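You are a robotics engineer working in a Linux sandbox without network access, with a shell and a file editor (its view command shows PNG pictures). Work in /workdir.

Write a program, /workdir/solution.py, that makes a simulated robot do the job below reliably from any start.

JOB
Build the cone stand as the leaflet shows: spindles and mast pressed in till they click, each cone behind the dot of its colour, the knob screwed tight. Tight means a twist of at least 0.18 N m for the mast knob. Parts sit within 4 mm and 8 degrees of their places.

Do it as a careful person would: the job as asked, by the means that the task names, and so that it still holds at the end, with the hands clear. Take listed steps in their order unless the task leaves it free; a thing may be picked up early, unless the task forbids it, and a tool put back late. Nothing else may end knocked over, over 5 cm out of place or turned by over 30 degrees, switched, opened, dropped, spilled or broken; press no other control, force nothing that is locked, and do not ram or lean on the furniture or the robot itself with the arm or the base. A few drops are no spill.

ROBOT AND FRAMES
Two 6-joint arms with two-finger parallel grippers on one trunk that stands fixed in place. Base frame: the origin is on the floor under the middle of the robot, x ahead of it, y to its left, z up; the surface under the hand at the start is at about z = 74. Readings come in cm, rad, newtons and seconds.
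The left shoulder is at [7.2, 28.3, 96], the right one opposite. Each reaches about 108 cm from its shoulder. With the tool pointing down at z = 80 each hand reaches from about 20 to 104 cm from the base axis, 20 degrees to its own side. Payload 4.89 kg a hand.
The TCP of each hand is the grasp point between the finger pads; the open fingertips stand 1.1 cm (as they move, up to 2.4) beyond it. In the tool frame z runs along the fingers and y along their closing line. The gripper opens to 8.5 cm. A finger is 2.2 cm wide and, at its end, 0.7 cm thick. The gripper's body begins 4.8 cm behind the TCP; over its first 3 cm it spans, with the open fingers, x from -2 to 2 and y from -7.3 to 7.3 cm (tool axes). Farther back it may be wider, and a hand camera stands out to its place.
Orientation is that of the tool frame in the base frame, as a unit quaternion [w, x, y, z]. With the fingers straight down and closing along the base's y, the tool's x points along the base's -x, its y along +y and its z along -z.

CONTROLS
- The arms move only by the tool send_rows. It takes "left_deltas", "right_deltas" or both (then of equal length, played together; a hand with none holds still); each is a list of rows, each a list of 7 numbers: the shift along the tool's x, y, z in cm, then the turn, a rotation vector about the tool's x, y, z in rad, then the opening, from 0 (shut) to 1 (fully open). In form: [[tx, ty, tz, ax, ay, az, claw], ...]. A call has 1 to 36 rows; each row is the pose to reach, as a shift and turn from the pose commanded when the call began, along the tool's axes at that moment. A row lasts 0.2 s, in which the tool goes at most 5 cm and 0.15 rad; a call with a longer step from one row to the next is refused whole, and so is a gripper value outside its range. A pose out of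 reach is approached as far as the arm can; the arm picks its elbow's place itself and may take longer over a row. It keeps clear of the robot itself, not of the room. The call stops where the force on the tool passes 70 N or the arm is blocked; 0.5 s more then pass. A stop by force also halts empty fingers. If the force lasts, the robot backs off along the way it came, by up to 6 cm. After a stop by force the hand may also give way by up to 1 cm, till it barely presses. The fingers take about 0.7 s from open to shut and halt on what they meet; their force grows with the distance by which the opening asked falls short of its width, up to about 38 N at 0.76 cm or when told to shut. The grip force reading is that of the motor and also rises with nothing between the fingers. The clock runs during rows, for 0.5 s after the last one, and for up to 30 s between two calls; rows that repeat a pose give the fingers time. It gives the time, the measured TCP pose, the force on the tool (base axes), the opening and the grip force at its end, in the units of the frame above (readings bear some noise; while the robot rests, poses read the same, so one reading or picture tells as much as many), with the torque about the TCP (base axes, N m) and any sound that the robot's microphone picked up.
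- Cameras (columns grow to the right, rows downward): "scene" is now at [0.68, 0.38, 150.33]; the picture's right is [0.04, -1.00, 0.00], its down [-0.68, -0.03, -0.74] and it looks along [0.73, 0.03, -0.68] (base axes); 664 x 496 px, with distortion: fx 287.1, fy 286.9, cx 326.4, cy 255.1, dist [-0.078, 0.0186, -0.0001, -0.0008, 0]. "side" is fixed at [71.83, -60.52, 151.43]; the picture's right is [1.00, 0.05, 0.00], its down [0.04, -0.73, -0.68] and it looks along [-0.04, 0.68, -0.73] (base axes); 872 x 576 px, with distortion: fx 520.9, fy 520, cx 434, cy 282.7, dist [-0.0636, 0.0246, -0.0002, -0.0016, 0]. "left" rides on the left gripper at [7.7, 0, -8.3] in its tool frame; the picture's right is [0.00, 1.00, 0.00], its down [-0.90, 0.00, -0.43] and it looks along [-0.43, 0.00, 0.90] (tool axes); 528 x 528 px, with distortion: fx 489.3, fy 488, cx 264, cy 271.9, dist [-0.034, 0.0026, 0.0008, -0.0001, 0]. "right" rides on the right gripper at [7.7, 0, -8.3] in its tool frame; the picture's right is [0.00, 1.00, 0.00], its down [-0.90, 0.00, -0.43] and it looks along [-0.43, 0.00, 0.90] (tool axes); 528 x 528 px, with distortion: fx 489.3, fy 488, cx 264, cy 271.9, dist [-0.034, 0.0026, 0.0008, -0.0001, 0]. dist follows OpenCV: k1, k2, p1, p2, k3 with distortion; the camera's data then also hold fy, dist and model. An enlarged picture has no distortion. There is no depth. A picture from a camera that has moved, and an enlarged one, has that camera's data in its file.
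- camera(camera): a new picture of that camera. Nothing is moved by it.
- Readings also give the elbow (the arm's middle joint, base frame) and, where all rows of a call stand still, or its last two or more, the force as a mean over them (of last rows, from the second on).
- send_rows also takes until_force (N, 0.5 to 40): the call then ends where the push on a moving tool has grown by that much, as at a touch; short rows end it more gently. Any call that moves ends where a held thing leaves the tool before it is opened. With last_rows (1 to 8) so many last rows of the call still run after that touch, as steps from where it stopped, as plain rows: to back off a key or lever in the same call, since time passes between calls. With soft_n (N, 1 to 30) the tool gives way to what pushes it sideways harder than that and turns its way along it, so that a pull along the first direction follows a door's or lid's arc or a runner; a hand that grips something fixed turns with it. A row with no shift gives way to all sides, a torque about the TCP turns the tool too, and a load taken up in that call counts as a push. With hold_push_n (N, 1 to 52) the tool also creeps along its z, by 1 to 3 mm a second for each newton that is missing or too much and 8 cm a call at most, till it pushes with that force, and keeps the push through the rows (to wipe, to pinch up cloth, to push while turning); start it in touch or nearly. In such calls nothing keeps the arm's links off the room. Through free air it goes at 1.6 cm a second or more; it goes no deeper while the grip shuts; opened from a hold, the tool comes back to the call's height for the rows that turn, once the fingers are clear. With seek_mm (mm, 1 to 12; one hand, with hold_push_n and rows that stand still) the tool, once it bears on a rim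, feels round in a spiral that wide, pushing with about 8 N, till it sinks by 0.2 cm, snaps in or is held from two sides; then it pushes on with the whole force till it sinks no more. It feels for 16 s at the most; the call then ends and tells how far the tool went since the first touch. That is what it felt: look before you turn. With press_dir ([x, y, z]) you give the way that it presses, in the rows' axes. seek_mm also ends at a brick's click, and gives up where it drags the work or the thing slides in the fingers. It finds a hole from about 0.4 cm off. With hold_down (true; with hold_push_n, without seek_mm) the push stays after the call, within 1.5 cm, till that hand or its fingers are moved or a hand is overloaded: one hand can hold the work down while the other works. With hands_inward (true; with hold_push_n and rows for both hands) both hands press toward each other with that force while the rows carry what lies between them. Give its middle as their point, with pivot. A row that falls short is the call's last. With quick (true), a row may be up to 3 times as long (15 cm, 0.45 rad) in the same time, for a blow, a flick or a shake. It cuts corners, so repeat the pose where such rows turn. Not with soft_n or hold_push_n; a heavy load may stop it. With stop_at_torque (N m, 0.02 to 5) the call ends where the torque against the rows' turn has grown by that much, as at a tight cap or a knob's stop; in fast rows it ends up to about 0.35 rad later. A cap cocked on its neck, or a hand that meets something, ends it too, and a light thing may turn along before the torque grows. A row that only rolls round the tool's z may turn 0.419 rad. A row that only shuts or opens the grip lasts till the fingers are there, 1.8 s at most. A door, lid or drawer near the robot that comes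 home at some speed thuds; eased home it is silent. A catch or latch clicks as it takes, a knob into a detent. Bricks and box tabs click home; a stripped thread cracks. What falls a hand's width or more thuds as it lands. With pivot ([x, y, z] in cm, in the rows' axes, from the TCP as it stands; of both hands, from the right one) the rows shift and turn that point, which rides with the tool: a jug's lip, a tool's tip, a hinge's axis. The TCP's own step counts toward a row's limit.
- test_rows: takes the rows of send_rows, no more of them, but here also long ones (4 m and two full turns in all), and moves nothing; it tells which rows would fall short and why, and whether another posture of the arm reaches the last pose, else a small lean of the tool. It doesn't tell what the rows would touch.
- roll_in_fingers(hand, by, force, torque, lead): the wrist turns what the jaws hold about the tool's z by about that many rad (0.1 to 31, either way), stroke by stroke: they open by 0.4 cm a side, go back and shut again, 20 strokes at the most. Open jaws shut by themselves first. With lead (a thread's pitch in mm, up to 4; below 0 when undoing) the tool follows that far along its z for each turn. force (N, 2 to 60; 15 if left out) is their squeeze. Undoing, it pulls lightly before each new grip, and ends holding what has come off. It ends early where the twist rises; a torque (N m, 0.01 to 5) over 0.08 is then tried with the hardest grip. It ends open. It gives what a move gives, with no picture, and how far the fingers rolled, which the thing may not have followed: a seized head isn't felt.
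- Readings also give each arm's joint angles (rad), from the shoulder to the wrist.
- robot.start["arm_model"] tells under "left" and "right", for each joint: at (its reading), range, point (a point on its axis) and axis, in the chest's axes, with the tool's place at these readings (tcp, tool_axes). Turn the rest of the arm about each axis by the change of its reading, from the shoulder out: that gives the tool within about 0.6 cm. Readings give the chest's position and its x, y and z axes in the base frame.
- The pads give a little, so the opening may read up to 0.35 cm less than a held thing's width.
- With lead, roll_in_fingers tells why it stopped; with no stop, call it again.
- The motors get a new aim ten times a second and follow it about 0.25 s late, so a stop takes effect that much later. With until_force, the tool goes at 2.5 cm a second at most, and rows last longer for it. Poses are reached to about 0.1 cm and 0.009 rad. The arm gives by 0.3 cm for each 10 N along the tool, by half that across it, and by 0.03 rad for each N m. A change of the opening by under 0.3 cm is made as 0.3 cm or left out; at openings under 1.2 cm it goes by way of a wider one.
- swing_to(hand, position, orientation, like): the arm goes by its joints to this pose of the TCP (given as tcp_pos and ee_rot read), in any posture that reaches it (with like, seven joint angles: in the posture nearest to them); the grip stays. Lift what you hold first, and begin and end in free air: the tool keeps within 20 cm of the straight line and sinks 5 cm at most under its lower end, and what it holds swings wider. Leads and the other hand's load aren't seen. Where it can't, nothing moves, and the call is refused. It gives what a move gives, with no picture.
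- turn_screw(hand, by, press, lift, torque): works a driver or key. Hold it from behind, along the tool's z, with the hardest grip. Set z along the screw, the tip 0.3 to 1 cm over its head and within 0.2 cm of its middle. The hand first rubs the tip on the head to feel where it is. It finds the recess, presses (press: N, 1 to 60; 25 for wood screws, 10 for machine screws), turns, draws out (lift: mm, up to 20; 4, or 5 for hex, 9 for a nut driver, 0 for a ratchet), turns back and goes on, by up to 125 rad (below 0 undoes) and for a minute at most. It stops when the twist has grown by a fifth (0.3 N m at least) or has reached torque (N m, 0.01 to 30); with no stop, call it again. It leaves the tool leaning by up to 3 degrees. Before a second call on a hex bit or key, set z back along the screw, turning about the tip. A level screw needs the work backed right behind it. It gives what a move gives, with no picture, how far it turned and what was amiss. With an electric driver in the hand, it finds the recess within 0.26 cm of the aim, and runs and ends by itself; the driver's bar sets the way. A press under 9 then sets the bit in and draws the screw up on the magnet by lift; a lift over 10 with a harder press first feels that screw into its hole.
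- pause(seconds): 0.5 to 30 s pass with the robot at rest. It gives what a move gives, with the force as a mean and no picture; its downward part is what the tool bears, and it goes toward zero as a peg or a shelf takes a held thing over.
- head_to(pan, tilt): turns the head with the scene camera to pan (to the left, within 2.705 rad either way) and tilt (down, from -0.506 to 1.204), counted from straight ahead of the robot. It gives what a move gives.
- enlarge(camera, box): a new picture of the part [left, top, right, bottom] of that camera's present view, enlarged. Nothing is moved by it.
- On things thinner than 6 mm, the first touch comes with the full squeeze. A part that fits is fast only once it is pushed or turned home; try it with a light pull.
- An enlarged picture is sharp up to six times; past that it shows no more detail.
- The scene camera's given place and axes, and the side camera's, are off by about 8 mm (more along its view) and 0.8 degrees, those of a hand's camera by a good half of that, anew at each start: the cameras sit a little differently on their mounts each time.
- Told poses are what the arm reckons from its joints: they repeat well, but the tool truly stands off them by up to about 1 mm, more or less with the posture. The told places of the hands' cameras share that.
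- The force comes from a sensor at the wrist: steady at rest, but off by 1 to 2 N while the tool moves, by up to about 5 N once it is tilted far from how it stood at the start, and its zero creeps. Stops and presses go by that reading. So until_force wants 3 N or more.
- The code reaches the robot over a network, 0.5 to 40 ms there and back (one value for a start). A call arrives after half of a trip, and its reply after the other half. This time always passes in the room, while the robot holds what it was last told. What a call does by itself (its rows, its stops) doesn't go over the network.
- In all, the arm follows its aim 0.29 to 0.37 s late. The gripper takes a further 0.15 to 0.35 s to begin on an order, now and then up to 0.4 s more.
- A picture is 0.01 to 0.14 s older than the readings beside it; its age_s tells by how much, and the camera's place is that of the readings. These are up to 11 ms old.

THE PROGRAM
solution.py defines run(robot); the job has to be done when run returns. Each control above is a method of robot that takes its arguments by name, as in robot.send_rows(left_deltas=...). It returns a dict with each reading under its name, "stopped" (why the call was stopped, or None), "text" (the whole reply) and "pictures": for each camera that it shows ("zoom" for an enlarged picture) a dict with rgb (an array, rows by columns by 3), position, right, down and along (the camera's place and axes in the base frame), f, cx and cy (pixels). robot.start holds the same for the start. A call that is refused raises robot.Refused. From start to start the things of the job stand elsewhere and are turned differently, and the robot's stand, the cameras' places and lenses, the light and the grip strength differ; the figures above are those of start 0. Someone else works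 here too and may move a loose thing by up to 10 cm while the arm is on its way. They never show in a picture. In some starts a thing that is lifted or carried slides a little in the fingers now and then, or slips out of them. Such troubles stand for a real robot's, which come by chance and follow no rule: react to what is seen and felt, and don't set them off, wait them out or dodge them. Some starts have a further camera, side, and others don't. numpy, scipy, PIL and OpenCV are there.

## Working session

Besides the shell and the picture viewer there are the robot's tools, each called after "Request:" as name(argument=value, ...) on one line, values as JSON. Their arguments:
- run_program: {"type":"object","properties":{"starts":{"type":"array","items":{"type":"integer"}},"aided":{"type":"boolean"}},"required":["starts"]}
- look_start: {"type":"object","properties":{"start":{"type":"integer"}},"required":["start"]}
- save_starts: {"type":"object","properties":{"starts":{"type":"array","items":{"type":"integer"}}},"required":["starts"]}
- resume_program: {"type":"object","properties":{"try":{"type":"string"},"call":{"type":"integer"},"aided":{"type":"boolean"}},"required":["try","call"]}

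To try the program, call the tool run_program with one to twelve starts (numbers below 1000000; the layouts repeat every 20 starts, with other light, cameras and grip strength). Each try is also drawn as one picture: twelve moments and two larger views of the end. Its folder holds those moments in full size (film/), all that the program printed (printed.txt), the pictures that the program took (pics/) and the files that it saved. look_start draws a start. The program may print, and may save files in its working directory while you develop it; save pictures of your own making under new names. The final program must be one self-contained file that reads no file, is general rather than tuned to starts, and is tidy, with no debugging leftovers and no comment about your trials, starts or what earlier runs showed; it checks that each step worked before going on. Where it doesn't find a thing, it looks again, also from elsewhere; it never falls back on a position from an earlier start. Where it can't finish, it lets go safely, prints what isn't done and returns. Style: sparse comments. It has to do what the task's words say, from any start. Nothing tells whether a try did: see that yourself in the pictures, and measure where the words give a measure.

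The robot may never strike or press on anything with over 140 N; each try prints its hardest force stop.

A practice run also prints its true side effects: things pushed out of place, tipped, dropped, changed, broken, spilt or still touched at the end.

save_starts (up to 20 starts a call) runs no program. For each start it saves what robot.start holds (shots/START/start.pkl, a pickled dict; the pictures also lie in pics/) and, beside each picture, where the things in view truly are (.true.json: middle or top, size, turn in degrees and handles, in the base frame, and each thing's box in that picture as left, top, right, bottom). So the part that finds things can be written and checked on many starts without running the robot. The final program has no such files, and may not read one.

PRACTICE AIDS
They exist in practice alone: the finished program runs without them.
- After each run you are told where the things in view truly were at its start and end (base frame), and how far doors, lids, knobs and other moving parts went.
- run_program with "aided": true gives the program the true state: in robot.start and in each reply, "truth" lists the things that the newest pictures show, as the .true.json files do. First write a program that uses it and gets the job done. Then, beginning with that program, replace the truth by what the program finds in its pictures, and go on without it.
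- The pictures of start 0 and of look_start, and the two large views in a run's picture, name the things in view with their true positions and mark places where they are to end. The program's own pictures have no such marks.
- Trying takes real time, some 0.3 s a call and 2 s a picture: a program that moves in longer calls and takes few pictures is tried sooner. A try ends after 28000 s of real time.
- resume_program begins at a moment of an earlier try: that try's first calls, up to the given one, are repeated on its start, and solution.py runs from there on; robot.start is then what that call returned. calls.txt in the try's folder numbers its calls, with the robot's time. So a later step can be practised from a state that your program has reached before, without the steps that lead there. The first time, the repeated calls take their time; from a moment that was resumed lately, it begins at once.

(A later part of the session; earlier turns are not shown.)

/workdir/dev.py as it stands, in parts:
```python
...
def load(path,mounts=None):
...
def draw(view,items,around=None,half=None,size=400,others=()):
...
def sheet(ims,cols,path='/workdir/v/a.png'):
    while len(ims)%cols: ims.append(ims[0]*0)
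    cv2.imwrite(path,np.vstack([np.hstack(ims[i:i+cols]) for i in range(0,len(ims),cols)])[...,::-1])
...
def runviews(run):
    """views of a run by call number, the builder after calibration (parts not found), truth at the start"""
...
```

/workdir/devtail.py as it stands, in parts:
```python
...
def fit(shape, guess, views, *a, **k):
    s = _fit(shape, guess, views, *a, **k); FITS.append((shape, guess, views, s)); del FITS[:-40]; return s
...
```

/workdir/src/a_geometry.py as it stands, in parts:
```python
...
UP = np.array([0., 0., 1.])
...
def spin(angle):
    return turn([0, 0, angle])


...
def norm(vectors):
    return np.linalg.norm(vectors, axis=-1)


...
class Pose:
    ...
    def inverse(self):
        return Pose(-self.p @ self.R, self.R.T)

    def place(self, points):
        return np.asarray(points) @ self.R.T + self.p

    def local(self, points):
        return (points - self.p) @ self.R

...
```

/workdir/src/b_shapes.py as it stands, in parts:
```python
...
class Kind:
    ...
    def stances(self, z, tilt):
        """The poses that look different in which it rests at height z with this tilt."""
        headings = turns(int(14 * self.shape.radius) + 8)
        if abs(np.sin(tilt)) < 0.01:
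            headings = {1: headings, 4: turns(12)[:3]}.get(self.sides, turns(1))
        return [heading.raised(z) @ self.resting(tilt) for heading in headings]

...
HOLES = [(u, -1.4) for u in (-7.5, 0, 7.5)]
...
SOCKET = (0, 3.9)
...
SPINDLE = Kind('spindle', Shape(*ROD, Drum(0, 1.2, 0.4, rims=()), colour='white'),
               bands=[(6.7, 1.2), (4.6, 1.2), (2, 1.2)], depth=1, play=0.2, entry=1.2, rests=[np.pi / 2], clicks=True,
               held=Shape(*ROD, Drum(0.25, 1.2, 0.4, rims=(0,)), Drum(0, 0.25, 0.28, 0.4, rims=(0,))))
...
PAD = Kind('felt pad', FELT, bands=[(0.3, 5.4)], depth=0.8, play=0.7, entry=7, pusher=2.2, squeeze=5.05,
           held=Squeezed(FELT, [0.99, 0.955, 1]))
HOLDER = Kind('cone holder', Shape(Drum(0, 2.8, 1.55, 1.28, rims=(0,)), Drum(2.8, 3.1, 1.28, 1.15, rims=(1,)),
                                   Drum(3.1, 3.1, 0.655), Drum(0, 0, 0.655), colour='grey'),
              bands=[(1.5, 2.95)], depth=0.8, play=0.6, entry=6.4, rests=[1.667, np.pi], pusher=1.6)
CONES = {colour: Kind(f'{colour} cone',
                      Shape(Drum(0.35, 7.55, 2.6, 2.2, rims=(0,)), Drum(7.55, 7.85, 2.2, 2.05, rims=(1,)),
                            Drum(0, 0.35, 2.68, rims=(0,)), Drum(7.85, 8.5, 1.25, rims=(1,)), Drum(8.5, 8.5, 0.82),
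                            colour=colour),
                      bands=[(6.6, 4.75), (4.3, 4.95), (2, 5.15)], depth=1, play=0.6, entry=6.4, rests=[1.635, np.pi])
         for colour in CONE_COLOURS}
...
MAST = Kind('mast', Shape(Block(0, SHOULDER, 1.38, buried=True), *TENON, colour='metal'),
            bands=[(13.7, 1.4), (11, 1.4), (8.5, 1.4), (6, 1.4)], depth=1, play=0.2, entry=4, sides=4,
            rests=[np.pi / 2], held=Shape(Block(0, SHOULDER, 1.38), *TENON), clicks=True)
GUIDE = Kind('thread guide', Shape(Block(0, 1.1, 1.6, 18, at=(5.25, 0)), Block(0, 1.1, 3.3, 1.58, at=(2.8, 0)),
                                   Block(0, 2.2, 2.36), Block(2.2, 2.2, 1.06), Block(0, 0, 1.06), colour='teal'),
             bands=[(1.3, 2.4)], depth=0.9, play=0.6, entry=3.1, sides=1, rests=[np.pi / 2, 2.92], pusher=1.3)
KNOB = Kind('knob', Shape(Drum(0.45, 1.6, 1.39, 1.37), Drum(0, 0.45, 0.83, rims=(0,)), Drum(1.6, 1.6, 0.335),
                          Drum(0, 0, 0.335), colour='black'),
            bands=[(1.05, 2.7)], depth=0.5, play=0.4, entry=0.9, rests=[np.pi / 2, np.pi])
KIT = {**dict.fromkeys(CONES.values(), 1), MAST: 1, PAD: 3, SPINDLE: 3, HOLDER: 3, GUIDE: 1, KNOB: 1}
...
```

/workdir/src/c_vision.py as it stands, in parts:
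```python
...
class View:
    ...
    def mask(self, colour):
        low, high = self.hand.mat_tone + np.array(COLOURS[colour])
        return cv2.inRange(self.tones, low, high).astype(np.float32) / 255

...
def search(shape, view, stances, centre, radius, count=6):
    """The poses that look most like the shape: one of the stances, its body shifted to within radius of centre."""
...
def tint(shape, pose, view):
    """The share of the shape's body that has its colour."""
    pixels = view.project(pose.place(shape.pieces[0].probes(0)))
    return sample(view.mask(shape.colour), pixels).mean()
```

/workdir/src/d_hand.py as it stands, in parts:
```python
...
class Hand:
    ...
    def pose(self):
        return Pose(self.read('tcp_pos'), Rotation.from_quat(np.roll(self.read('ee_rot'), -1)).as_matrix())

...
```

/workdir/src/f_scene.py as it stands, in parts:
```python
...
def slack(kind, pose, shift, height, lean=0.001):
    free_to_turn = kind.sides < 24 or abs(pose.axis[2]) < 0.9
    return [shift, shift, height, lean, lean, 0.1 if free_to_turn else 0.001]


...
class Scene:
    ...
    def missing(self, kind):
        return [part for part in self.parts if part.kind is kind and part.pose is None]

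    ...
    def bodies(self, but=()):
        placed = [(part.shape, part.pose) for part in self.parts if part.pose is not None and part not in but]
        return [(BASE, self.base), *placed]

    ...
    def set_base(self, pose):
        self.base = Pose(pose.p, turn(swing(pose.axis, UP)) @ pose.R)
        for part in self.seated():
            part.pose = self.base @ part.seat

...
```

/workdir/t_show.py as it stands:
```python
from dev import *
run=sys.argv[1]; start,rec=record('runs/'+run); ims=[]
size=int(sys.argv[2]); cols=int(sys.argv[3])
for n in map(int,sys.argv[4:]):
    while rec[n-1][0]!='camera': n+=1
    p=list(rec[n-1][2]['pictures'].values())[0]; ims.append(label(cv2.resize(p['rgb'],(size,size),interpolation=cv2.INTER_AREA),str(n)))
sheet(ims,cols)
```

View /workdir/v/a.png

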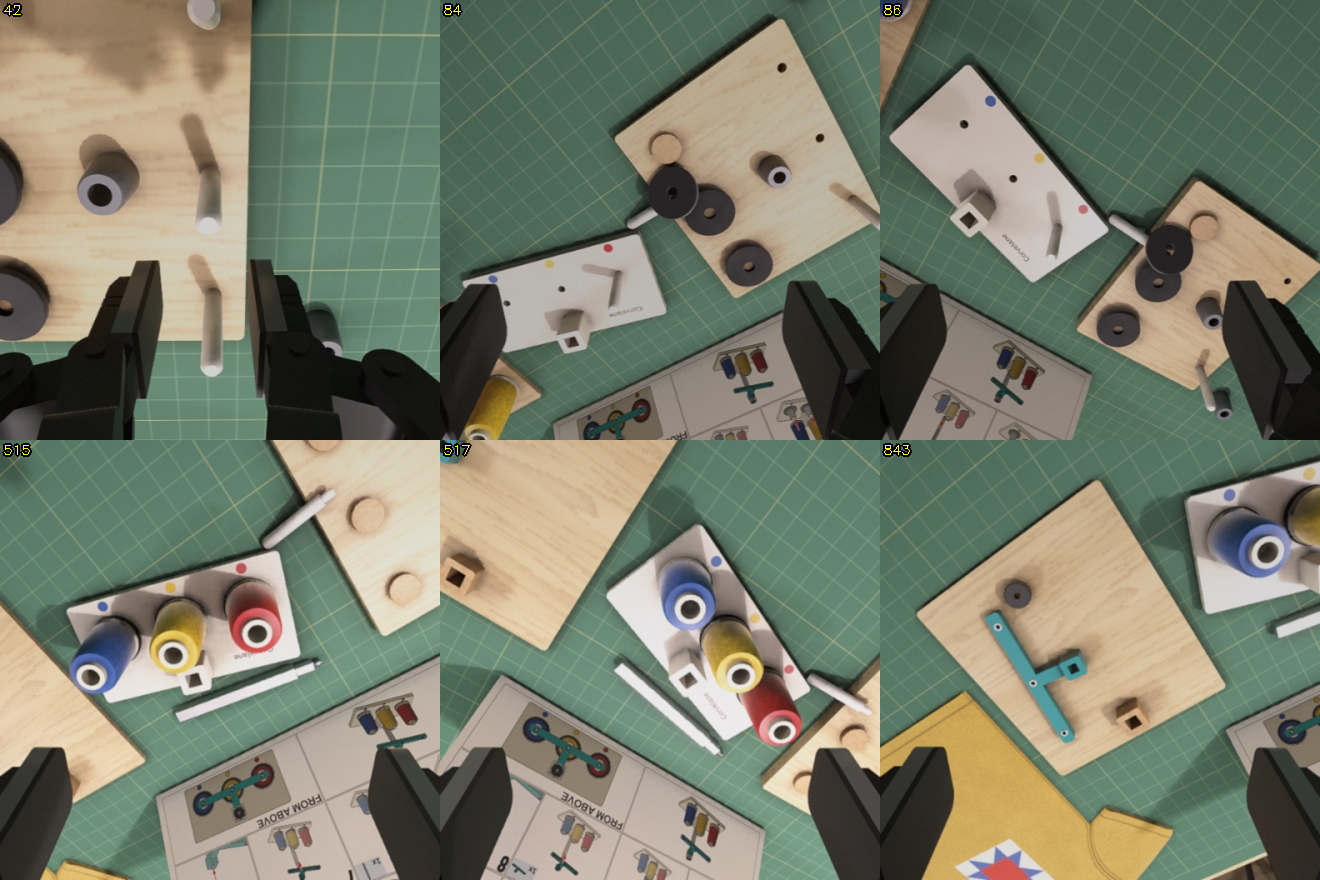

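```bash
cd /workdir; sed -n '/^420 .*plan/,/^452 /p' runs/020_start10/log.txt | grep -v "find (\|ways_to" | sed -E 's/ +/ /g; s/-0\. /0 /g; s/ \([0-9.]+s\)//; s/the commanded.*//' | cut -c1-175 | grep -v "^43[5-9]\|^44[0-3]"; python3 t_show.py 020_start10 330 4 422 424 431 433 440 444 446 451
```

```text
420 827.9 plan yellow cone right z6.6 tilt0.00 w4.8/6.5 [ 70.94 -18.4 82.56] ax[ 0. 0. -1.] yaw-120
421 830.8 mv r 10 [ 6.4 -26. -0.1 0 0 -0.59 0.76] -> [ 70.95 -18.4 90.47] F [ 0.2 0.4 -0.2] Tz 0.02 w 6.47
422 830.8 cam right 112
422 830.8 examine yellow cone [ 70.96 -18.51 74.9 ] ax[0 0 1.] yaw60 m[0.64 0.63] w[0.6 0.6] tint0.77 ERR[ 0.05 -0.11 0.15] tilt0 yaw-90.0
423 833.4 mv r 4 [-0.01 -0.01 4.16 0. 0. 0. 0.76] until_force=7 -> [ 70.93 -18.4 86.31] F [-0.4 0.4 -0.3] Tz 0.03 w 6.47
424 833.4 cam right 113
424 833.4 examine yellow cone [ 70.95 -18.51 74.91] ax[0 0 1.] yaw60 m[0.34 0.33] w[0.32 0.32] tint0.77 ERR[ 0.05 -0.12 0.16] tilt0 yaw-90.0
425 834.7 mv r 3 [ 0.09 -0.08 0. 0. 0. 0. 0.76] -> [ 70.94 -18.52 86.3 ] F [ 0. 0.5 -0.4] Tz 0.03 w 6.47
426 837.8 mv r 8 [-0.01 -0.01 3.68 0. 0. 0. 0.76] until_force=5 -> [ 71.01 -18.5 82.65] F [-0.5 -0.5 -0.2] Tz 0.03 w 6.47
427 839.6 mv r 1 [0. 0. 0. 0. 0. 0. 0.] -> [ 71.02 -18.5 82.62] F [-0.4 0.3 -0.1] Tz 0.03 w 0.0
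427 839.6 !! take Trouble the yellow cone is not between the fingers
428 840.9 mv l 1 [0. 0. 0. 0. 0. 0. 0.72] -> [ 42.03 50.02 109.1 ] F [-0.7 0.9 -1. ] Tz -0.02 w 6.17
429 842.1 mv r 1 [0. 0. 0. 0. 0. 0. 0.18] -> [ 71.02 -18.5 82.62] F [-0.4 0.3 0.1] Tz 0.03 w 1.49
430 843.8 mv r 5 [ 0.03 0.02 -10. 0. 0 0 0.18] -> [ 70.93 -18.51 92.61] F [ 0. -0.2 -0.6] Tz 0.01 w 1.49
430 843.8 recover ok
430 843.8 plan yellow cone right z6.6 tilt0.00 w4.8/6.5 [ 70.95 -18.52 82.62] ax[ 0. 0. -1.] yaw135
431 845.9 mv r 3 [ 0. 0. -0.74 0. 0 0. 0.76] -> [ 70.95 -18.5 93.38] F [-0.7 0.5 -1.3] Tz 0.01 w 6.53
432 849.7 mv r 16 [ 0.02 -0.01 0.03 0 0 1.83 0.76] -> [ 70.94 -18.5 93.36] F [ 0. 0.3 -0.3] Tz 0.01 w 6.53
433 851.0 mv r 3 [-0.03 0 2.83 0 0 0.01 0.76] -> [ 70.95 -18.49 90.5 ] F [-0.3 0.6 0.2] Tz 0.03 w 6.53
434 851.0 cam right 114
434 851.0 !! examine Trouble the yellow cone is not where it was
444 864.3 cam right 117
444 864.3 examine yellow cone [ 64.55 -20.03 74.95] ax[0. 0. 1.] yaw-0 m[0.64 0.66] w[0.62 0.64] tint0.78 ERR[-0.05 -0.13 0.2 ] tilt0 yaw-90.0
445 866.9 mv r 4 [-0.01 0.01 4.13 0. 0. 0. 0.76] until_force=7 -> [ 64.68 -20.03 86.37] F [0.1 0.1 0.2] Tz 0.03 w 6.53
446 866.9 cam right 118
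446 866.9 examine yellow cone [ 64.55 -20.03 74.93] ax[0. 0. 1.] yaw-0 m[0.6 0.61] w[0.58 0.57] tint0.78 ERR[-0.05 -0.12 0.18] tilt0 yaw-90.0
447 868.2 mv r 3 [0.13 0.01 0. 0. 0. 0. 0.76] -> [ 64.6 -20.03 86.36] F [-0.4 0. 0.5] Tz 0.02 w 6.53
448 871.3 mv r 8 [-0.01 0.01 3.72 0. 0. 0. 0.76] until_force=5 -> [ 64.57 -20.02 82.67] F [-0.5 -0.1 0.4] Tz 0.04 w 6.53
449 873.4 mv r 1 [0. 0. 0. 0. 0. 0. 0.] -> [ 64.56 -20.02 82.68] F [-0.4 0.1 0.4] Tz 0.04 w 4.75
449 873.4 take hold [-0.01 0 7.75] ax[ 0. 0. -1.] yaw180 w4.75
450 874.8 mv r 6 [ 0.02 0. -10.65 0. 0 0. 0. ] -> [ 64.51 -19.97 93.32] F [ 0.5 -0.5 -0.7] Tz 0.03 w 3.63 stopped in row 6 (right hand): the held thing left the tool; 
450 874.8 !! advance Trouble the right hand was stopped: stopped in row 6 (right hand): the held thing left the tool; 
451 876.1 mv l 1 [0. 0. 0. 0. 0. 0. 1.] -> [ 42.04 50.01 109.11] F [-1.7 0.8 -1.2] Tz -0.01 w 8.51
452 876.1 cam right 119
```

View /workdir/v/a.png

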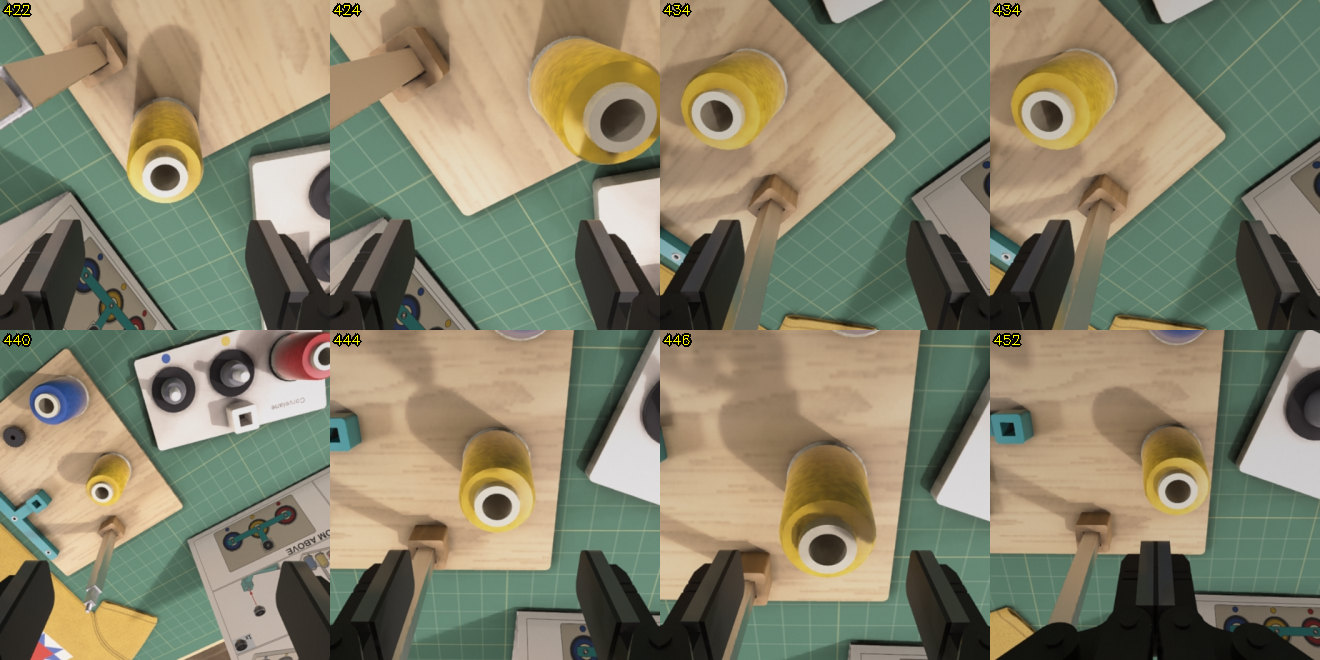

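```bash
cd /workdir; python3 - <<'E'
import pickle
start,rec=pickle.load(open('runs/020_start10/rec.pkl','rb'))
for t in rec[516][2]['truth'][:40]:
    if t['name'] in('square mast','spindle','embroidery cone'): print({k:v for k,v in t.items()})
E
./lg 020_start10 'find|plan|examine' 200 | sed -n '/^517 /,/^620 /p' | grep -v "felt\|holder" | head -14
```

```text
{'name': 'embroidery cone', 'centre': [65.2, 7.8, 80.4], 'size': [5.4, 5.1, 8.5], 'yaw': -79.0, 'tilt': 0, 'foot_top_z': [76.2, 84.7]}
{'name': 'embroidery cone', 'centre': [62.8, 0.8, 80.4], 'size': [5.4, 5.1, 8.5], 'yaw': -6.0, 'tilt': 0, 'foot_top_z': [76.2, 84.7]}
{'name': 'embroidery cone', 'centre': [60.3, -6.6, 80.4], 'size': [5.4, 5.1, 8.5], 'yaw': -63.0, 'tilt': 0, 'foot_top_z': [76.2, 84.7]}
{'name': 'spindle', 'centre': [60.7, 16.0, 75.8], 'size': [1.2, 1.2, 8.2], 'yaw': -178.0, 'tilt': 108, 'foot_top_z': [73.7, 77.8]}
{'name': 'spindle', 'centre': [62.8, 0.7, 78.5], 'size': [1.2, 1.2, 8.2], 'yaw': -158.0, 'tilt': 0, 'foot_top_z': [74.4, 82.6]}
{'name': 'spindle', 'centre': [60.3, -6.4, 78.5], 'size': [1.2, 1.2, 8.2], 'yaw': -169.0, 'tilt': 0, 'foot_top_z': [74.4, 82.6]}
{'name': 'square mast', 'centre': [74.0, 1.8, 74.7], 'size': [1.4, 1.4, 18.1], 'yaw': -11.0, 'tilt': 90, 'foot_top_z': [74.0, 75.4]}
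517 1002.4 find ('mast', ['None'])
517 1002.4 find ('mast', ['None'])
521 1038.1 find ('mast', ['None'])
525 1049.7 find ('mast', ['None'])
529 1062.9 find ('mast', ['None'])
533 1075.2 find ('mast', ['None'])
538 1090.3 find ('mast', ['None'])
542 1102.4 find ('mast', ['None'])
547 1117.2 find ('mast', ['None'])
551 1128.4 find ('mast', ['None'])
556 1141.8 find ('mast', ['None'])
560 1154.0 find ('mast', ['[74.77 60.11 75.84] ax[-1. 0 -0.] yaw-89 ERR[-8.28 58.28 1.14] tilt90 yaw-11.0'])
560 1154.0 plan mast left z11.0 tilt1.26 w1.4/3.1 [63.34 60.08 77.19] ax[ 0.31 0. -0.95] yaw0
563 1163.8 !! examine Trouble the mast is not where it was
```

```bash
cd /workdir; cat > t_hunt.py <<'E'
from dev import *
TN={'cone holder':HOLDER,'square mast':MAST,'mast knob':KNOB,'spindle':SPINDLE,'felt pad':PAD,'thread guide':GUIDE}
def scene_at(run,calls,kind,cache={}):
    """scene from the truth of the given views; parts of this kind that are not upright or are near `lost` have no pose"""
    if run not in cache: cache[run]=runviews('runs/'+run)
    b,V,T0=cache[run]; sc=Scene(); sc.table=b.scene.table; sc.set_base(b.scene.base); sc.early=b.views+b.close
    views=[V[n] for n in calls]; things=[]
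    for v in views[::-1]:
        for t in v.truth:
            if not any(u['name']==t['name'] and norm(np.array(u['centre'])-t['centre'])<.5 for u in things): things.append(t)
    true=[]; cones=list(CONES.values())
    for t in things:
        if t['name']=='cone stand base': continue
        k=TN.get(t['name']) or next(c for c in sorted(cones,key=lambda c:-max(tint(c.shape,Pose(np.array(t['centre'])-4.2*UP),v) for v in views)))
        p=np.r_[t['centre'][:2],t['foot_top_z'][0]]; R=spin(np.radians(t['yaw']))
        if k is GUIDE: p=p+R@[0,2.45,0]; R=R@spin(-np.pi/2)
        off=sc.base.local(p); seated=t['tilt']<5 and min(norm(off[:2]-h) for h in HOLES+[SOCKET])<.5
        if k is kind and not seated and (t['tilt']>3 or KIT[k]==1 or not any(norm(np.array(u[3]['centre'])-t['centre'])<.5 for u in T0)): true.append(t); continue
        if t['tilt']>5 and not(k is PAD and t['tilt']>175): continue
        if sc.missing(k):
            part=sc.missing(k)[0]; part.pose=Pose(p,R)
            if seated: part.seat=sc.base.inverse()@part.pose
    for part in sc.missing(kind)[max(1,len(true)):]: part.pose=Pose([0,0,0])
    return sc,views,true
CASES=[('020_start10',(515,517),MAST),('020_start6',(435,437),MAST),('020_start6',(569,571),GUIDE),('020_start6',(569,571),SPINDLE),('020_start10',(515,517),SPINDLE),('020_start10',(84,86),SPINDLE),('020_start6',(96,98),SPINDLE)]
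E
grep -n "cam" runs/020_start6/log.txt | awk -F: '{print $2}' | awk '$1>428 && $1<460 {printf "%s ", $1}'; echo; grep "cam" runs/020_start10/log.txt | awk '$1>860 && $1<900 {printf "%s ", $1}'; echo;  grep "cam" runs/020_start10/log.txt | awk '$1>999 && $1<1020 {printf "%s ", $1}'; echo
cat > t_x.py <<'E'
from t_hunt import *
sc,views,true=scene_at('020_start10',(515,517),MAST); print(true); kind=MAST; shape=kind.shape; c=np.array(true[0]['centre']); ims=[]
for v in views:
    C=search(shape,v,kind.stances(74.6,np.pi/2),c,22); others=sc.bodies()
    print([round(float(norm(p.place(shape.middle)-c)),1) for p in C])
    for p in C:
        r=fit(shape,p,[v],slack(kind,p,.7,1),others,seen=.4); print('  %.2f %.2f tint %.2f'%(r.match,r.worst,tint(shape,r.pose,v)),r.pose.place(shape.middle)-c,r.pose.axis)
    ims.append(draw(v,[(shape,p) for p in C],c,14,600)); m=v.mask('metal'); v.raw=np.uint8(v.raw*(0.3+.7*m[...,None])); ims.append(draw(v,[],c,14,600))
sheet(ims,2)
E
python3 t_x.py
```

```text
432 436 438 440 445 447 449 451 453 455 457 459 
861 868 873 875 877 879 881 883 886 888 891 893 896 898 
1000 1004 1006 1008 1010 1017 
[{'name': 'square mast', 'centre': [74.0, 1.8, 74.7], 'size': [1.4, 1.4, 18.1], 'yaw': -11.0, 'tilt': 90, 'foot_top_z': [74.0, 75.4]}]
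[3.4, 17.5, 14.4, 14.5, 3.3, 3.9]
  0.47 0.11 tint 0.88 [-0.53  -3.743  0.017] [-0.187 -0.982 -0.   ]
  0.17 0.13 tint 0.94 [-16.986  -5.057   0.38 ] [-0.386 -0.923 -0.   ]
  0.23 0.21 tint 1.00 [-12.686   6.573   0.137] [ 0.309  0.951 -0.   ]
  0.18 0.05 tint 1.00 [-12.759   6.594   0.334] [ 0.316  0.949 -0.   ]
  0.48 0.16 tint 0.88 [-0.543 -3.595  0.079] [-0.189 -0.982 -0.   ]
  0.40 0.22 tint 0.88 [ 1.168  3.682 -0.458] [ 0.194  0.981 -0.   ]
[15.2, 26.0, 14.3, 15.9, 15.2, 14.8]
  0.36 0.21 tint 1.00 [-15.323  -0.92    0.72 ] [0.315 0.949 0.   ]
  0.49 0.47 tint 1.00 [ 16.968 -19.684   0.896] [ 0.998 -0.059 -0.   ]
  0.27 0.18 tint 1.00 [-13.095   5.539   0.855] [0.319 0.948 0.   ]
  0.35 0.30 tint 1.00 [-15.815  -2.367   0.503] [-0.329 -0.944 -0.   ]
  0.00 0.00 tint 1.00 [-14.979  -2.479   0.59 ] [-0.404 -0.915  0.   ]
  0.36 0.20 tint 1.00 [-15.295  -0.812   0.405] [ 0.314  0.949 -0.   ]
```

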